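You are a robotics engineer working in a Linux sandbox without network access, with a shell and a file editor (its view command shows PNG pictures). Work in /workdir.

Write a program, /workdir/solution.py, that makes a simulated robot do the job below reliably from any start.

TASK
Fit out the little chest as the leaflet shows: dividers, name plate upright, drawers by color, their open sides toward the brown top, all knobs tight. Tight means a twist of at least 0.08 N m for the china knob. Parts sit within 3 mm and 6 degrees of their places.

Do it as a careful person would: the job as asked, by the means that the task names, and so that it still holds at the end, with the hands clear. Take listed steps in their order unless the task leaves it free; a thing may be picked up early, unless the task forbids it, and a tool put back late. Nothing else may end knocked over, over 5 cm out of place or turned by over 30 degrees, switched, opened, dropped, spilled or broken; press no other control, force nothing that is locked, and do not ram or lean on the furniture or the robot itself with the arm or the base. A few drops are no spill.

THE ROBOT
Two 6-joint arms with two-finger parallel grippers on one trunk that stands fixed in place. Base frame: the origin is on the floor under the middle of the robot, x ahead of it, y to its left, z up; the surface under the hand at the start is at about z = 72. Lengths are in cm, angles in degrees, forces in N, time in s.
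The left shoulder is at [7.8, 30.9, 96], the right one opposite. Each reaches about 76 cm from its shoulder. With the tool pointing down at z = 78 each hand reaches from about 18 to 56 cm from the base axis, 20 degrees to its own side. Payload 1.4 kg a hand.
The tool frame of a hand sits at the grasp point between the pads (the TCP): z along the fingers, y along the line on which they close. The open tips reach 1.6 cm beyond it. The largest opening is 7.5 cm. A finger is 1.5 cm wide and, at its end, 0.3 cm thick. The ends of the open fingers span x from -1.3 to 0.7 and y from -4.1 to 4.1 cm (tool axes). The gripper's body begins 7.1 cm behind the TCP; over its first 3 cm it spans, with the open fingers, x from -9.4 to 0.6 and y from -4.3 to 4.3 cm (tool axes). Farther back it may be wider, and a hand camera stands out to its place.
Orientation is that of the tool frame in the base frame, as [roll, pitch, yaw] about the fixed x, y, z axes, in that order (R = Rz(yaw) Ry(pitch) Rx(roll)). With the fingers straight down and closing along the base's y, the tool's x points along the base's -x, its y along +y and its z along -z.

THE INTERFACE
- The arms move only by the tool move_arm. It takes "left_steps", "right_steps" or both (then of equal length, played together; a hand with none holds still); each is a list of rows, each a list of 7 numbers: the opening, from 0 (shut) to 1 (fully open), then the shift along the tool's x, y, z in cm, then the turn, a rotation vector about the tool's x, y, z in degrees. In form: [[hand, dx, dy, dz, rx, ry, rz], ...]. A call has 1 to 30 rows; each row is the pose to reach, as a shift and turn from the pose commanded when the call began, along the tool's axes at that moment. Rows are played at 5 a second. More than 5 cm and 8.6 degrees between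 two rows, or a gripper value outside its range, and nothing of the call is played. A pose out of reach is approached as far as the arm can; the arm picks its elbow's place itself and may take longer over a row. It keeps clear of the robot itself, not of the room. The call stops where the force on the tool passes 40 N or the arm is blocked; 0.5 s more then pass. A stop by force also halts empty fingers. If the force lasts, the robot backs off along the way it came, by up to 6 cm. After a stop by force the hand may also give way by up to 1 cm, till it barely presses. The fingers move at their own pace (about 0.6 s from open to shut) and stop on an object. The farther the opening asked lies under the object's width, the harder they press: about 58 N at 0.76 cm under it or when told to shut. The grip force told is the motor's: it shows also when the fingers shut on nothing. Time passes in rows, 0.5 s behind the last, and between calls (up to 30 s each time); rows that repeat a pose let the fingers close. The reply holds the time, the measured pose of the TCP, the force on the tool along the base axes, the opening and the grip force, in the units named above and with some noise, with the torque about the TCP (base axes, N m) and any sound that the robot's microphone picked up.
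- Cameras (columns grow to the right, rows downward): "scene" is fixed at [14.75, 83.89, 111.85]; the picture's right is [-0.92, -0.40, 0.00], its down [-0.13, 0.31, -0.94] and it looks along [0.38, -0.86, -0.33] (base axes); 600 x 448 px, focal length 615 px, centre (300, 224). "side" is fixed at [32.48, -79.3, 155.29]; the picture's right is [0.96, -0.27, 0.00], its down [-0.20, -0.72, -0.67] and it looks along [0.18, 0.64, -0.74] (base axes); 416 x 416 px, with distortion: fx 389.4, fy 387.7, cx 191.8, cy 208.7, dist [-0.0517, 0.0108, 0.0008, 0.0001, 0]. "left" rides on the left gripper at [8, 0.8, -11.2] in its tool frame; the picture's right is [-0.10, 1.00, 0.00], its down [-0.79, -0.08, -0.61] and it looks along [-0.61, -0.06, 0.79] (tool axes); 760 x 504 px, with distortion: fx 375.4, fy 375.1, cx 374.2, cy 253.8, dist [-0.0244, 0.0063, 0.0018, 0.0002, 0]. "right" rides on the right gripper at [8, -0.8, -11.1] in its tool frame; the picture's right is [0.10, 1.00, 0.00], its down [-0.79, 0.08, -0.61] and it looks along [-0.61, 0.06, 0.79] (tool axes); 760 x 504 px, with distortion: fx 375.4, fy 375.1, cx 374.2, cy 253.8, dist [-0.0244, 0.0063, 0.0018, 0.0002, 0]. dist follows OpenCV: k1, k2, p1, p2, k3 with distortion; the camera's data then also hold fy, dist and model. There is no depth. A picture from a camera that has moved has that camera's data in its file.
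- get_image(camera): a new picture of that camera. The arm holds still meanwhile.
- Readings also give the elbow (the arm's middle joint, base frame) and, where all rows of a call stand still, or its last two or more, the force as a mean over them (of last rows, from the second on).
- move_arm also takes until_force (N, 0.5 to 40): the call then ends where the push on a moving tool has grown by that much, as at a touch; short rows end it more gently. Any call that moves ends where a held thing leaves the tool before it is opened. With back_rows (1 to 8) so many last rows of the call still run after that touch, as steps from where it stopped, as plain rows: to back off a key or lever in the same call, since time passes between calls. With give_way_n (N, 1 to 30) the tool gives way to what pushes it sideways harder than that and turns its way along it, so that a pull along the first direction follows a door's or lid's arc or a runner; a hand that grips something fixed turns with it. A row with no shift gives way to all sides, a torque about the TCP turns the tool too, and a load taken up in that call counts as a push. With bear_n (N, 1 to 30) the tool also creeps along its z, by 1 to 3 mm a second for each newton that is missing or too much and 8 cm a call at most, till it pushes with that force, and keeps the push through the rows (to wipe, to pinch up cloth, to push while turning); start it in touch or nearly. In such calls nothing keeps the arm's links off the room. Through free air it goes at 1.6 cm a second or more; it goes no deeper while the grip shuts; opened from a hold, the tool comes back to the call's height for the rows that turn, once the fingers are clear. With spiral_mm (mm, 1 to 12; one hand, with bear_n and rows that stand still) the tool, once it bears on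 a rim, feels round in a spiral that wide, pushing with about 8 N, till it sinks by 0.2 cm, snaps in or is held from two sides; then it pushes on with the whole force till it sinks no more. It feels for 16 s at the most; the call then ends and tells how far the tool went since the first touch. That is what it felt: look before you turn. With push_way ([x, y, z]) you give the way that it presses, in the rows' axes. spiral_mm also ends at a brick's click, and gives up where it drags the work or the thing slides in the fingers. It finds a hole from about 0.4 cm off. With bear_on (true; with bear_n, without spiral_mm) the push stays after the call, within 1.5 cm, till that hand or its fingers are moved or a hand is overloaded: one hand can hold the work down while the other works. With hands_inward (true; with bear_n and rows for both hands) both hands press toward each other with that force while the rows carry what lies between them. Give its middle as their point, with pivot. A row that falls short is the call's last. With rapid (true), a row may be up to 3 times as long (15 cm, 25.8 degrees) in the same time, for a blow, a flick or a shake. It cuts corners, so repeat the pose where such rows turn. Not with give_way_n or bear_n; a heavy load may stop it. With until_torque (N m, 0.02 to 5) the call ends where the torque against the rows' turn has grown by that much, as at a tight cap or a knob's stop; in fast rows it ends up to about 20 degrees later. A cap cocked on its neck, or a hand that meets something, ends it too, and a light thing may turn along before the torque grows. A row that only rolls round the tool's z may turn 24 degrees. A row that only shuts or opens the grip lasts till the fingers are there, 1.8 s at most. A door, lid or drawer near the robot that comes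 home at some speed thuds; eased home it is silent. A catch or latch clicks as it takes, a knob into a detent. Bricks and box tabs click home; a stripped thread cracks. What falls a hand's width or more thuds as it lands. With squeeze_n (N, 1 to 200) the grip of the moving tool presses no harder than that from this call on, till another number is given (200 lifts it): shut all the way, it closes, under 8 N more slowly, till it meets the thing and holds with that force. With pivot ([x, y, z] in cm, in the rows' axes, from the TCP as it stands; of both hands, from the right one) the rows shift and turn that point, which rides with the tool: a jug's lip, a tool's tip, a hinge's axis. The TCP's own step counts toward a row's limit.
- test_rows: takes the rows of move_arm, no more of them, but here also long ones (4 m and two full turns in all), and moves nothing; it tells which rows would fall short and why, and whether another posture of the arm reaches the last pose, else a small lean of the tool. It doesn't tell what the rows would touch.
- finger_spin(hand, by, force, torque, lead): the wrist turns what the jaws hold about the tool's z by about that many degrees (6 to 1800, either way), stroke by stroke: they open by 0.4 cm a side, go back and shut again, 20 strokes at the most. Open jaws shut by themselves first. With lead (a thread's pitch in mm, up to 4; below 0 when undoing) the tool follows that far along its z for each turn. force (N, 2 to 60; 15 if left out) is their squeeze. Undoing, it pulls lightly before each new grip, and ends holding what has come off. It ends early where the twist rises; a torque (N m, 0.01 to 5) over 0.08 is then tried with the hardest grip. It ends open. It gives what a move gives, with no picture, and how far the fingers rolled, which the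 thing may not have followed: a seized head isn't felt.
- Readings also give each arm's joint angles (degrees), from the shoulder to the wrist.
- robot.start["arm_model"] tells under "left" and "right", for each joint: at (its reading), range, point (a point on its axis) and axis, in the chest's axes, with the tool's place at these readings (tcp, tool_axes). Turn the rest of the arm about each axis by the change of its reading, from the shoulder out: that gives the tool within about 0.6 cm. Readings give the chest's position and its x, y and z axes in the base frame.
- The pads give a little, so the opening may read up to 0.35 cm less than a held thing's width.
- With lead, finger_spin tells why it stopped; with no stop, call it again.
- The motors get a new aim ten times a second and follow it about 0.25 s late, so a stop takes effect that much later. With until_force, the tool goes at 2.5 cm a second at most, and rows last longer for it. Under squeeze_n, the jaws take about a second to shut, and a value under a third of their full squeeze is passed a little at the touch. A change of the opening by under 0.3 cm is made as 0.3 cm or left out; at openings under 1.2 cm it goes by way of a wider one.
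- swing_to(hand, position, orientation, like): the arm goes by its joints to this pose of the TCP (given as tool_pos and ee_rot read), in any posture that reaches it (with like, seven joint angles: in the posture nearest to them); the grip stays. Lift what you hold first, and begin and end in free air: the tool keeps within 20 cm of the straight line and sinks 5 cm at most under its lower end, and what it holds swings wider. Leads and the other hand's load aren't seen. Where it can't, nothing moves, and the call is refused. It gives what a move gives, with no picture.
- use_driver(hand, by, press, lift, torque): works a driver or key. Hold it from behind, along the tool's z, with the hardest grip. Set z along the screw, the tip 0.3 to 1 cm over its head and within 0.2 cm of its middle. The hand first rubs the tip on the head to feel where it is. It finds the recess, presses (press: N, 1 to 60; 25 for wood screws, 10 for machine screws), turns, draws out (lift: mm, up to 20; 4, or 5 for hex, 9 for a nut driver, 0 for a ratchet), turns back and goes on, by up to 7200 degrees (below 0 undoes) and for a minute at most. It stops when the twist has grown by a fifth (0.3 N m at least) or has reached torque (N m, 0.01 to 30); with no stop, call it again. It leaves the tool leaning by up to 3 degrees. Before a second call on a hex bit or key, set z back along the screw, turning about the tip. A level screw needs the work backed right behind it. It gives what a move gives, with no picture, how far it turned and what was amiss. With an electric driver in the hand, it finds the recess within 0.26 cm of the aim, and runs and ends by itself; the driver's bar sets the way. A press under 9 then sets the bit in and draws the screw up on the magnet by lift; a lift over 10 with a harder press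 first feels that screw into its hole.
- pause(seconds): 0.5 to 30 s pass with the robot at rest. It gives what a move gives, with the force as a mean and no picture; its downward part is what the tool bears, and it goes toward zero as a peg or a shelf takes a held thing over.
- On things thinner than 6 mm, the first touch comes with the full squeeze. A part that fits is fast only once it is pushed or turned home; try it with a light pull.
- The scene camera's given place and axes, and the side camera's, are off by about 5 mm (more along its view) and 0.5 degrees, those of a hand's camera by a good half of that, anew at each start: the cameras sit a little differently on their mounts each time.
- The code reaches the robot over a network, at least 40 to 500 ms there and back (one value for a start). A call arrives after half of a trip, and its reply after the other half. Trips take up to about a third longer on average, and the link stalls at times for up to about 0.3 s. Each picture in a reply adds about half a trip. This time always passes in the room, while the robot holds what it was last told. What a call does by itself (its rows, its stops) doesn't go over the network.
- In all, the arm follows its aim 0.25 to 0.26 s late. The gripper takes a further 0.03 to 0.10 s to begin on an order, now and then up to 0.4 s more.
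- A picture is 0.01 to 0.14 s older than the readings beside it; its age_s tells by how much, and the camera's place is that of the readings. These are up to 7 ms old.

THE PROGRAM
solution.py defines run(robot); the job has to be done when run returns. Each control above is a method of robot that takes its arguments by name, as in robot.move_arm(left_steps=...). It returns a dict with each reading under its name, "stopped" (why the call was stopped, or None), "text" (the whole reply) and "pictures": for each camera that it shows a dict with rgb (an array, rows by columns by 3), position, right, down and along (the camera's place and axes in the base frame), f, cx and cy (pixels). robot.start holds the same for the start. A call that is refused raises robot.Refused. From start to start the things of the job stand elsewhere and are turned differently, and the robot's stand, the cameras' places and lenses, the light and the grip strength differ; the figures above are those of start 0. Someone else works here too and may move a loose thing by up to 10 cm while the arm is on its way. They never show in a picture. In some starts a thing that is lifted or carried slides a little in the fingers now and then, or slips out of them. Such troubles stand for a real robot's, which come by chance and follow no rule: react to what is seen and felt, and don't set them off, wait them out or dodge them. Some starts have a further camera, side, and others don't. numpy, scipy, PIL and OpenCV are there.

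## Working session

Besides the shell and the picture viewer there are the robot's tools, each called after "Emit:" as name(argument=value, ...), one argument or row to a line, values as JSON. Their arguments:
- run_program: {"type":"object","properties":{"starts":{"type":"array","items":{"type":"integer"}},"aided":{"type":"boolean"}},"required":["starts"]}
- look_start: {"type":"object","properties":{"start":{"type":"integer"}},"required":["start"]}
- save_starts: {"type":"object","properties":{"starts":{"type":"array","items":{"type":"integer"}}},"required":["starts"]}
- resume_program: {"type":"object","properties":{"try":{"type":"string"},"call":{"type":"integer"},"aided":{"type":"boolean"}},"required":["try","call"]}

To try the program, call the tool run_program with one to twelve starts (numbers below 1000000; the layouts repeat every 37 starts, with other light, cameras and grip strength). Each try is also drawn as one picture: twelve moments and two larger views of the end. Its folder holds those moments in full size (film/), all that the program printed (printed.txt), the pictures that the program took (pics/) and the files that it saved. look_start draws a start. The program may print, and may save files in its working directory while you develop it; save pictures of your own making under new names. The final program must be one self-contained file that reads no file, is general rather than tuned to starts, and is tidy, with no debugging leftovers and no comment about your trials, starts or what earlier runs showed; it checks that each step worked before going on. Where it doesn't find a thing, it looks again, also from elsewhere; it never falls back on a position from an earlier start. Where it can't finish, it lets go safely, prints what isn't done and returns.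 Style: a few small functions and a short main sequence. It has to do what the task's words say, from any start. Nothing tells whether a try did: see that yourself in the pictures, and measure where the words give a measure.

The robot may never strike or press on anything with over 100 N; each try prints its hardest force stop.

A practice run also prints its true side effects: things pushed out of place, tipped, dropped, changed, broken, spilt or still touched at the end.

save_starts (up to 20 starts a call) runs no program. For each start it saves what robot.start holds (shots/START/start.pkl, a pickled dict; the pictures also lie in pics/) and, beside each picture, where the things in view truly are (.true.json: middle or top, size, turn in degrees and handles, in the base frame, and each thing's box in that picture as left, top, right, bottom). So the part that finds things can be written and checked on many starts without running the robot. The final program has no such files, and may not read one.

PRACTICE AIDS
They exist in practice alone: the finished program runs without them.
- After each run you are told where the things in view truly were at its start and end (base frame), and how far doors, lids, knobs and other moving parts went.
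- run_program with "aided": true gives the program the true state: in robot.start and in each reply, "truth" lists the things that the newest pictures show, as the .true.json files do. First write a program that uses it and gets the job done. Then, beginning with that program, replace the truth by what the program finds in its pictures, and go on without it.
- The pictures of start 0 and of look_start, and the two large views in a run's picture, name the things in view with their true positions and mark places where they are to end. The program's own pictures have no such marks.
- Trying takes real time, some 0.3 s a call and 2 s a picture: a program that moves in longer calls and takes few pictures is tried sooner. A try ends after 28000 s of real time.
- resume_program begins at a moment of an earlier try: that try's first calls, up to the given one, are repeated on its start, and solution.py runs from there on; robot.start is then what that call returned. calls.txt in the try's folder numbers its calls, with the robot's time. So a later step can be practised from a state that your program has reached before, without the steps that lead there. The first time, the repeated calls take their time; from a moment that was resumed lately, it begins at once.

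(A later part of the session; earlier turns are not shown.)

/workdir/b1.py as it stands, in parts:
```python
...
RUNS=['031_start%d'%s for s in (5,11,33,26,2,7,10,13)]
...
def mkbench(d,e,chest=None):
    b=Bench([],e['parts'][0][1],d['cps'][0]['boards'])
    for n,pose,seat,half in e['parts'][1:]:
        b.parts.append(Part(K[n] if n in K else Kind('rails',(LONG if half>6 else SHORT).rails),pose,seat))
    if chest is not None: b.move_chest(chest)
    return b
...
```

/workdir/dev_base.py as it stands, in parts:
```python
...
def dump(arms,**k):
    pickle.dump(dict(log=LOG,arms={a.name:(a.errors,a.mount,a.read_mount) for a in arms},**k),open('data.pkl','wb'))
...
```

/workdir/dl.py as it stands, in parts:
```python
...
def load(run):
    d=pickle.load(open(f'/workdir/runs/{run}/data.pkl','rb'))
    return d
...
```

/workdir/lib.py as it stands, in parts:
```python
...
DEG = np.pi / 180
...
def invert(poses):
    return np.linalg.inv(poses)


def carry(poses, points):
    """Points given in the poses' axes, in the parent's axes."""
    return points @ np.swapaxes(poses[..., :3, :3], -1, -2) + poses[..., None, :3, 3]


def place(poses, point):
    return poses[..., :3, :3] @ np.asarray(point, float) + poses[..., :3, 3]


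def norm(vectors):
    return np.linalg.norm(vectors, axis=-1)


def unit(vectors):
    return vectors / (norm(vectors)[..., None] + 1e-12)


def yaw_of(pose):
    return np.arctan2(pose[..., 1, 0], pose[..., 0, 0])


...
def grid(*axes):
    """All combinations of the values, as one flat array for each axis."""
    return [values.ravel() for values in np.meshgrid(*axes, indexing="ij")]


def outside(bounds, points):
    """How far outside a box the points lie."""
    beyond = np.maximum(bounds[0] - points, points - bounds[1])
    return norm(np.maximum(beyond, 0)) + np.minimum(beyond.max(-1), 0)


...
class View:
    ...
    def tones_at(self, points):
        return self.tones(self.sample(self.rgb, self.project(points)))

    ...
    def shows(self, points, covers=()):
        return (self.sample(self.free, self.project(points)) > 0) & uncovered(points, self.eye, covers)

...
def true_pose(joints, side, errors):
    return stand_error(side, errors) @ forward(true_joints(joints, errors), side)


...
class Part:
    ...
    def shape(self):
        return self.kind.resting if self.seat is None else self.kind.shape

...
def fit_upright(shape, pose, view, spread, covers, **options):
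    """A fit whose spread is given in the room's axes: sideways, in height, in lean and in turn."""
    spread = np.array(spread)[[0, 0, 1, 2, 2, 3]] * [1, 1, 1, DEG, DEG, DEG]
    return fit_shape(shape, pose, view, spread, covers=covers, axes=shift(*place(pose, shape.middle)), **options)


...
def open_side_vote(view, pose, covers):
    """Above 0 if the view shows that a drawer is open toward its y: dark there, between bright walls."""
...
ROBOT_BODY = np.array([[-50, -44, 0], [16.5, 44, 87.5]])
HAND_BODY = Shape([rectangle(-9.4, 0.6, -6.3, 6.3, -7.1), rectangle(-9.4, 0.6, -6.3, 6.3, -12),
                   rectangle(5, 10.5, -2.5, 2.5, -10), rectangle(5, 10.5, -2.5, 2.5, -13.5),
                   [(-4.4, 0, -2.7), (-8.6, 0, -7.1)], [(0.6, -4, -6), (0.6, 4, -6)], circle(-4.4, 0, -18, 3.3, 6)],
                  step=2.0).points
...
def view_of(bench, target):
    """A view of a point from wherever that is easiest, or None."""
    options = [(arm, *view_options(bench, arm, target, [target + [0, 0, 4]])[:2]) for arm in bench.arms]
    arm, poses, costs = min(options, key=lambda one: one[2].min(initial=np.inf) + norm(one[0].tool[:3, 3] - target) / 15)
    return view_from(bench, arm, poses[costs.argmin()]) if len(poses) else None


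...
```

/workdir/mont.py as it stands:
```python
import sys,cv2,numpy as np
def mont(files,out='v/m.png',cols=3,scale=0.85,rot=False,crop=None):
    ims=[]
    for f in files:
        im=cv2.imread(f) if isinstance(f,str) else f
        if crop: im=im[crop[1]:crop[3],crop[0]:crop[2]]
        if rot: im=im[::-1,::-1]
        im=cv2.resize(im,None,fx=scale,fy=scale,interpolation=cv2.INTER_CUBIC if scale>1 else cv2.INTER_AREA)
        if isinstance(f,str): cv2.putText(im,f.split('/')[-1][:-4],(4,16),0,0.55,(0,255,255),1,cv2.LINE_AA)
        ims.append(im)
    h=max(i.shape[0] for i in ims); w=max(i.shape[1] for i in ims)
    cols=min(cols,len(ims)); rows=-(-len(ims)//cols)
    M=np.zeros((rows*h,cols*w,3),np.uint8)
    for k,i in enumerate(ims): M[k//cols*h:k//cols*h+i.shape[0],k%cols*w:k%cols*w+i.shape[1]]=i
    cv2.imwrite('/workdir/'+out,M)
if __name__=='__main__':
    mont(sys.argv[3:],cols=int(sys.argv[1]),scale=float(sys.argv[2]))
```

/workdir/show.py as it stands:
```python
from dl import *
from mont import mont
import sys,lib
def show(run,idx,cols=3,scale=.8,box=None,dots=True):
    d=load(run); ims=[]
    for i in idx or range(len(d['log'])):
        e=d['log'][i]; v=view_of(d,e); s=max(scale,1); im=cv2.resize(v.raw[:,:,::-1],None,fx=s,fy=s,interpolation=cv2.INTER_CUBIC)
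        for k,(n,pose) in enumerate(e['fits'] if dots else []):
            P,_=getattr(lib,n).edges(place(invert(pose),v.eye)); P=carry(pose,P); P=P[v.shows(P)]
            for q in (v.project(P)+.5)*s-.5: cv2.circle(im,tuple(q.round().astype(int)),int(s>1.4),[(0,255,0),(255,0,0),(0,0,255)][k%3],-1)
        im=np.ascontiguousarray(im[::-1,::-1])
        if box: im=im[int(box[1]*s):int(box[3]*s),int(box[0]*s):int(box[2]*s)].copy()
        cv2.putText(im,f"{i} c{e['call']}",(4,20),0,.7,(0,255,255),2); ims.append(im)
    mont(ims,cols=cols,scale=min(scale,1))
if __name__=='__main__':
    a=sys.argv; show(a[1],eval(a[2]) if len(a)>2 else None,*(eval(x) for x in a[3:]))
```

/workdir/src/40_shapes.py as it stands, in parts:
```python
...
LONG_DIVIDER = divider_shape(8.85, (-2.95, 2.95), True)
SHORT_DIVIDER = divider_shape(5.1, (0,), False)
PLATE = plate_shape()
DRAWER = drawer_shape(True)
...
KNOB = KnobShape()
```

```bash
cd /workdir && cat > b2.py <<'E'
from b1 import *
NAME=dict(LONG_DIVIDER='long',SHORT_DIVIDER='short',PLATE='plate',DRAWER='drawer',KNOB='knob')
for run in sys.argv[1:] or RUNS:
    d=load(run); prev=None; out=[]
    for i,e in enumerate(d['log']):
        if not e['fits'] or e['fits'][-1][0] not in ('CHEST','FRONT') and e['gap']<.2 or not e['masked']: prev=None; continue
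        n=e['fits'][0][0]
        if n not in NAME or e['gap']<.2: continue
        tool=true_pose(e['joints'],1 if e['h']=='left' else -1,d['arms'][e['h']][0])
        T=[t for t in e['truth'] if NAME[n] in t['name']]
        if not T: continue
        t=min(T,key=lambda t:norm(np.array(t['centre'])-e['fits'][0][1][:3,3])); p=place(invert(tool),t['centre'])
        if norm(p)>8 or t['centre'][2]<78: prev=None; continue
        if prev is not None and abs(e['gap']-prev[2])<.3 and norm(p-prev[1])>.5 and norm(p-prev[1])<2.5 and prev[3]>84: out.append('%d %s %s'%(i,NAME[n],(p-prev[1]).round(1)))
        prev=(i,p,e['gap'],tool[2,3])
    print(run,out)
E
python b2.py; grep -h -B6 "left the tool" runs/031_start13/printed.txt | cut -c1-170 | head -12; grep -h -B3 "near the robot's body" runs/031_start11/printed.txt | cut -c1-170 | head -5; sed -n '244,250p' runs/031_start26/calls.txt; grep -h -B4 "met something" runs/031_start10/printed.txt | cut -c1-170 | head -12;  grep -h -B3 "REFUSED" runs/031_start2/printed.txt | cut -c1-170 | head
```

```text
031_start5 ['87 plate [ 0.  -0.7 -0.1]', '105 drawer [-0.5  0.4 -0.1]', '123 drawer [ 0.1  0.4 -0.4]', '141 drawer [-0.5  0.1 -0.2]']
031_start11 ['125 drawer [-0.3  0.3 -0.2]', '137 drawer [-0.2  0.4 -0.2]', '301 knob [-0.5 -0.4 -0.7]', '312 knob [-0.4  0.  -1.1]', '344 knob [-0.4  0.3 -0.2]', '374 knob [-0.1  0.4 -0.3]']
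031_start33 []
031_start26 ['114 drawer [-0.4 -0.2 -0.3]', '170 drawer [-0.2  0.6 -0.2]', '199 knob [ 0.4  0.1 -0.2]']
031_start2 ['86 plate [-0.3 -0.4 -0.3]']
031_start7 ['115 drawer [-0.4 -0.3 -0. ]', '124 drawer [ 0.3  0.3 -0.4]', '133 drawer [-0.4 -0.5 -0.3]', '144 drawer [-0.4 -0.3 -0.1]', '153 drawer [ 0.3  0.5 -0.2]']
031_start10 ['83 plate [-0.5  0.2 -0.3]', '104 drawer [ 0.1  0.5 -0.4]', '141 drawer [-0.3  0.4 -0.3]', '275 knob [-0.4  0.3 -0.8]']
031_start13 []
865/1830s    #232 off [ 0.11 -0.24  1.21 -1.09 -0.04 -0.05] cq0.85 [ 0.2 -0.2  0.1]  T[40.0, 2.9, 80.8] y-153 t1
865/1830s     front q0.51 lift 0.3
865/1830s     front q0.52 lift 0.0
867/1835s     stroke to 105 tz 0.04 F [-4.5, -5.4, 3.2]
870/1843s    #233 off [  -0.19    0.24    0.95    9.24   -2.84 -177.53] cq0.68 [ 0.2 -0.3 -0.8]  T[40.3, 3.1, 80.0] y178 t0
873/1859s     stroke to 105 tz 0.04 F [-9.0, -5.2, 0.1]
877/1871s   stop: stopped in row 1 (right hand): the held thing left the tool; the commanded pose is now the measured one
knob: stopped in row 1 (right hand): the held thing left the tool; the commanded pose is now the measured one
1071/2318s  close q0.74 vote inf pics [287, 288]
1071/2318s LOCATE knob [ 20.1 -16.   73.4] l0 y0 T[41.5, -18.8, 74.1] y0 t0
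1071/2318s  plan right w2.3 slant33 lean0 roll49 room40 -> stand [33. -4.] l0
1073/2334s   stop: stopped in row 8 (right hand): the arm was blocked (arm near the robot's body); the commanded pose is now the 
knob: stopped in row 8 (right hand): the arm was blocked (arm near the robot's body); the commanded pose is now the measured one
244 495.6 s move_arm
245 496.8 s move_arm
246 498.1 s move_arm
247 499.1 s swing_to
248 500.1 s swing_to
249 502.0 s move_arm
250 503.2 s move_arm
361/633s LOCATE green drawer [30.6 38.1 75.2] l15 y36 T[30.8, 37.6, 75.6] y36 t15
361/633s  plan left w4.9 slant11 lean0 roll-19 room17 -> SEAT [42.4 -5.2] l0
366/642s   sight #111 [-0.13 -0.11  0.32] paint 0.95
368/643s   sight #112 [ 0.02  0.09 -0.02] paint 0.97
green drawer: the fingers met something
--
531/889s LOCATE green drawer [30.7 37.9 75.2] l14 y36 T[30.8, 37.6, 75.6] y36 t15
531/889s  plan left w4.9 slant11 lean0 roll-18 room17 -> SEAT [42.3 -5.2] l0
536/898s   sight #156 [-0.23  0.09  0.31] paint 0.93
538/899s   sight #157 [ 0.03 -0.01 -0.03] paint 0.97
green drawer: the fingers met something
--
636/1125s   stop: stopped in row 20 (right hand): the torque grew by the amount asked; the commanded pose is now the measured on
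636/1125s     stroke to 24 tz -0.11 F [-0.9, -0.2, 1.2]
639/1127s    #181 off [-0.56  0.38 -0.17 -7.54 -3.86 68.89] cq0.72 [-0.9 -0.3  0.1]  T[42.8, -3.0, 79.7] y-148 t1
639/1127s REFUSED move_arm row 1 steps farther than a row can; nothing moved
```

```bash
cd /workdir && cat > b3.py <<'E'
from b1 import *
for run,idx in eval(sys.argv[1]).items():
    d=load('031_start%d'%run)
    for i in idx:
        e=d['log'][i]; s=1 if e['h']=='left' else -1; er=d['arms'][e['h']][0]
        t=true_pose(e['joints'],s,er); a=true_pose(e['aim'],s,er)
        P=carry(t,HAND_BODY)
        print(run,i,e['h'],(e['joints']/DEG).round(),'tool',t[:3,3],'aim-tool',(a-t)[:3,3],'cam',place(t,[8,0,-11]),'body',outside(ROBOT_BODY,P).min().round(1))
E
python b3.py "{26:[75,76,79,82,83],10:[111,112,157,169,170],11:[287,288]}"; grep -n -A7 "CP 7 name" runs/031_start26/printed.txt | cut -c1-150;  grep -A7 "CP 16 green" runs/031_start10/printed.txt | cut -c1-150; ls runs/031_start26 runs/031_start26/film | head -30; python show.py 031_start10 "[112,157]" 2 0.8
```

```text
26 75 right [-29.   5. 132.  46.   0.  42.] tool [ 22.44 -36.53  80.58] aim-tool [-0.2   0.26 -0.8 ] cam [ 19.93 -28.82  91.51] body 0.2
26 76 right [-29.   5. 132.  45.   0.  42.] tool [ 22.45 -36.53  80.35] aim-tool [-0.21  0.06 -3.37] cam [ 19.96 -28.84  91.29] body 0.1
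26 79 right [-29.   3. 132.  48.   1.  40.] tool [ 22.32 -36.46  81.2 ] aim-tool [-0.13  0.18 -1.42] cam [ 19.51 -28.8   92.09] body 0.8
26 82 right [  4. -11. 133.  61.  19.  93.] tool [ 23.33 -30.16  84.52] aim-tool [-0.13 -0.05 -0.13] cam [ 23.26 -18.95  92.22] body 3.8
26 83 right [ -1.  -1. 124.  67.   7. -47.] tool [ 21.95 -35.76  86.44] aim-tool [-0.09  0.02 -0.42] cam [ 17.68 -39.91  98.67] body 6.1
10 111 left [ 12. -16. 140.  29.  -8. -22.] tool [27.75 35.63 83.65] aim-tool [-0.2   0.09 -0.28] cam [18.03 28.49 89.94] body 0.4
10 112 left [ 14.  -8. 142.  19.  -8. -21.] tool [28.69 36.4  81.26] aim-tool [-0.22  0.02 -0.26] cam [19.06 29.12 87.52] body 0.3
10 157 left [ 15.  -8. 142.  19.  -6. -20.] tool [28.67 36.53 81.27] aim-tool [-0.23  0.04 -0.24] cam [18.96 29.38 87.56] body 0.2
10 169 left [ 14.  -8. 141.  19.  -8. -20.] tool [28.6  36.54 81.23] aim-tool [-0.14 -0.03 -0.22] cam [18.99 29.29 87.57] body 0.2
10 170 left [ 15. -16. 131.  40.  -7. -19.] tool [28.55 36.84 87.07] aim-tool [0.4  0.15 0.43] cam [19.16 29.69 93.82] body 4.4
11 287 right [  9.  -5. 131.  60. -26. -55.] tool [ 20.62 -23.51  84.57] aim-tool [-0.32  0.03  0.15] cam [ 18.35 -34.92  91.6 ] body 2.6
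11 288 right [ 65.  -6. 125.  64.  10. -69.] tool [ 19.4  -16.23  86.92] aim-tool [ 0.03 -0.24 -0.02] cam [ 23.67 -20.64  99.06] body 2.0
80:292/575s CP 7 name plate
81-299/585s  close q0.82 vote -4.5 pics [85, 86]
82-299/585s LOCATE name plate [ 22.3 -36.5  72.5] l0 y-158 T[22.0, -36.2, 72.5] y-160 t0
83-299/585s  plan right w5.4 slant15 lean0 roll31 room35 -> stand [ 29.5 -18. ] l0
84-303/593s   sight #87 [ 0.   -0.11  0.3 ] paint 1.00
85-305/595s   sight #88 [ 0.07 -0.02 -0.01] paint 1.00
86-307/602s   grasped [-0.02  0.04 -0.1  -0.07  0.29  0.03] gap 5.3
87-310/605s   held #89 q[0.99] [-0.1  0.   0.2  0.1 -1.5 -0.1] gap 5.3
runs/031_start26:
calls.txt
data.pkl
film
film.png
pics
printed.txt
solution.py

runs/031_start26/film:
00_0s.png
01_49s.png
02_117s.png
03_221s.png
04_344s.png
05_537s.png
06_830s.png
07_1033s.png
08_1281s.png
09_1582s.png
10_2051s.png
11_2474s.png
```

View /workdir/v/m.png

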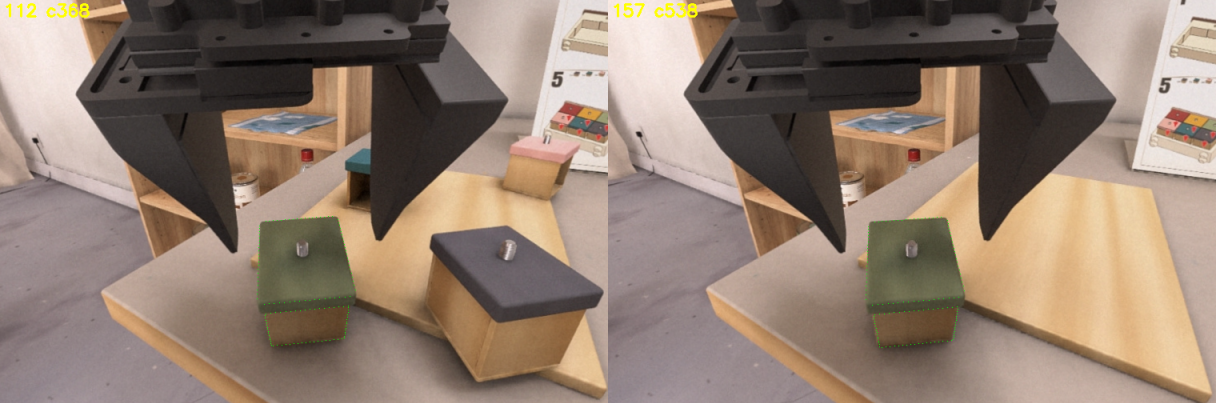

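```bash
cd /workdir && cat > b4.py <<'E'
from b1 import *
from mont import mont
rows=[];ims=[]
for run in RUNS:
    d=load(run)
    for i,e in enumerate(d['log']):
        if e['gap']>.2 or len(e['fits'])!=1 or e['fits'][0][0]!='DRAWER': continue
        pose=e['fits'][0][1]; T=[t for t in e['truth'] if 'drawer' in t['name']]
        if not T: continue
        t=min(T,key=lambda t:norm(np.array(t['centre'])-place(pose,(0,0,3))))
        if norm(np.array(t['centre'])-place(pose,(0,0,3)))>1.5: continue
        c=np.cos(yaw_of(pose)-t['yaw']*DEG)
        if abs(c)<.9: print('skew',run,i); continue
        v=view_of(d,e); v.white=d['white'][e['h']]; b=mkbench(d,e)
        cov=[(p.pose,p.shape.boxes) for p in b.parts if norm(p.middle-place(pose,(0,0,3)))>2]
        pose=fit_upright(DRAWER,pose,v,(.3,.2,2,2),cov).pose
        eye=place(invert(pose),v.eye); side=np.sign(eye[1]); facing=side*unit(eye-[0,2.2*side,2.5])[1]
        if facing<.25: continue
        z,x=grid(np.arange(4.2,0,-.1),np.arange(-2.55,2.56,.1)); P=carry(pose,np.c_[x,0*x+2.2*side,z])
        tone=v.tones_at(P)[:,0].reshape(42,52); seen=v.shows(P,cov+[(pose,DRAWER.boxes)]).reshape(42,52)
        rows.append((run,i,side*c>0,facing,tone,seen,open_side_vote(v,pose,cov)*side))
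pickle.dump(rows,open('v/open.pkl','wb'))
for lab in (True,False):
    for r in sorted([r for r in rows if r[2]==lab],key=lambda r:r[6]*(1 if lab else -1))[:36]:
        im=cv2.cvtColor((np.exp(r[4])*170*(.4+.6*r[5])).clip(0,255).astype(np.uint8),8); im=cv2.resize(im,None,fx=2.3,fy=2.3); cv2.putText(im,'%.1f f%.1f'%(r[6],r[3]),(2,12),0,.45,(0,255,0) if lab else (0,0,255),1); ims.append(np.pad(im,((1,1),(1,1),(0,0))))
mont(ims,cols=12,scale=1); print(len(rows),sum(r[2] for r in rows))
E
python b4.py
```

```text
skew 031_start2 133
skew 031_start2 134
79 38
```

View /workdir/v/m.png

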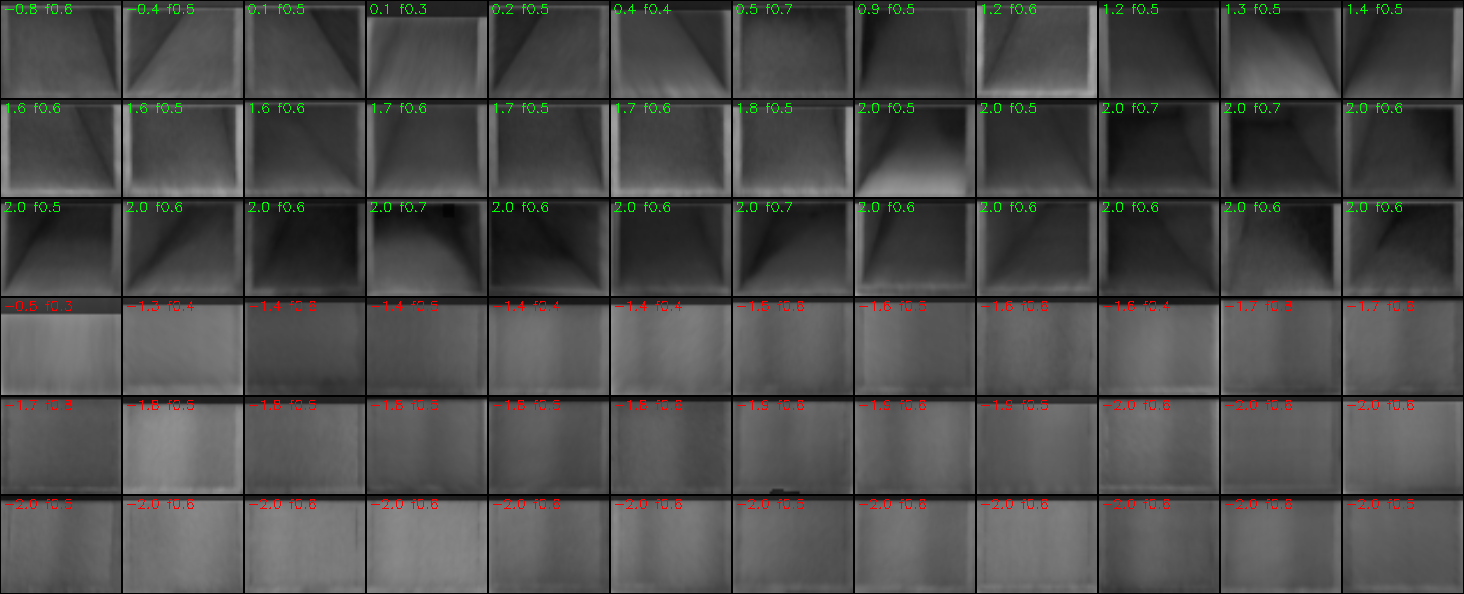

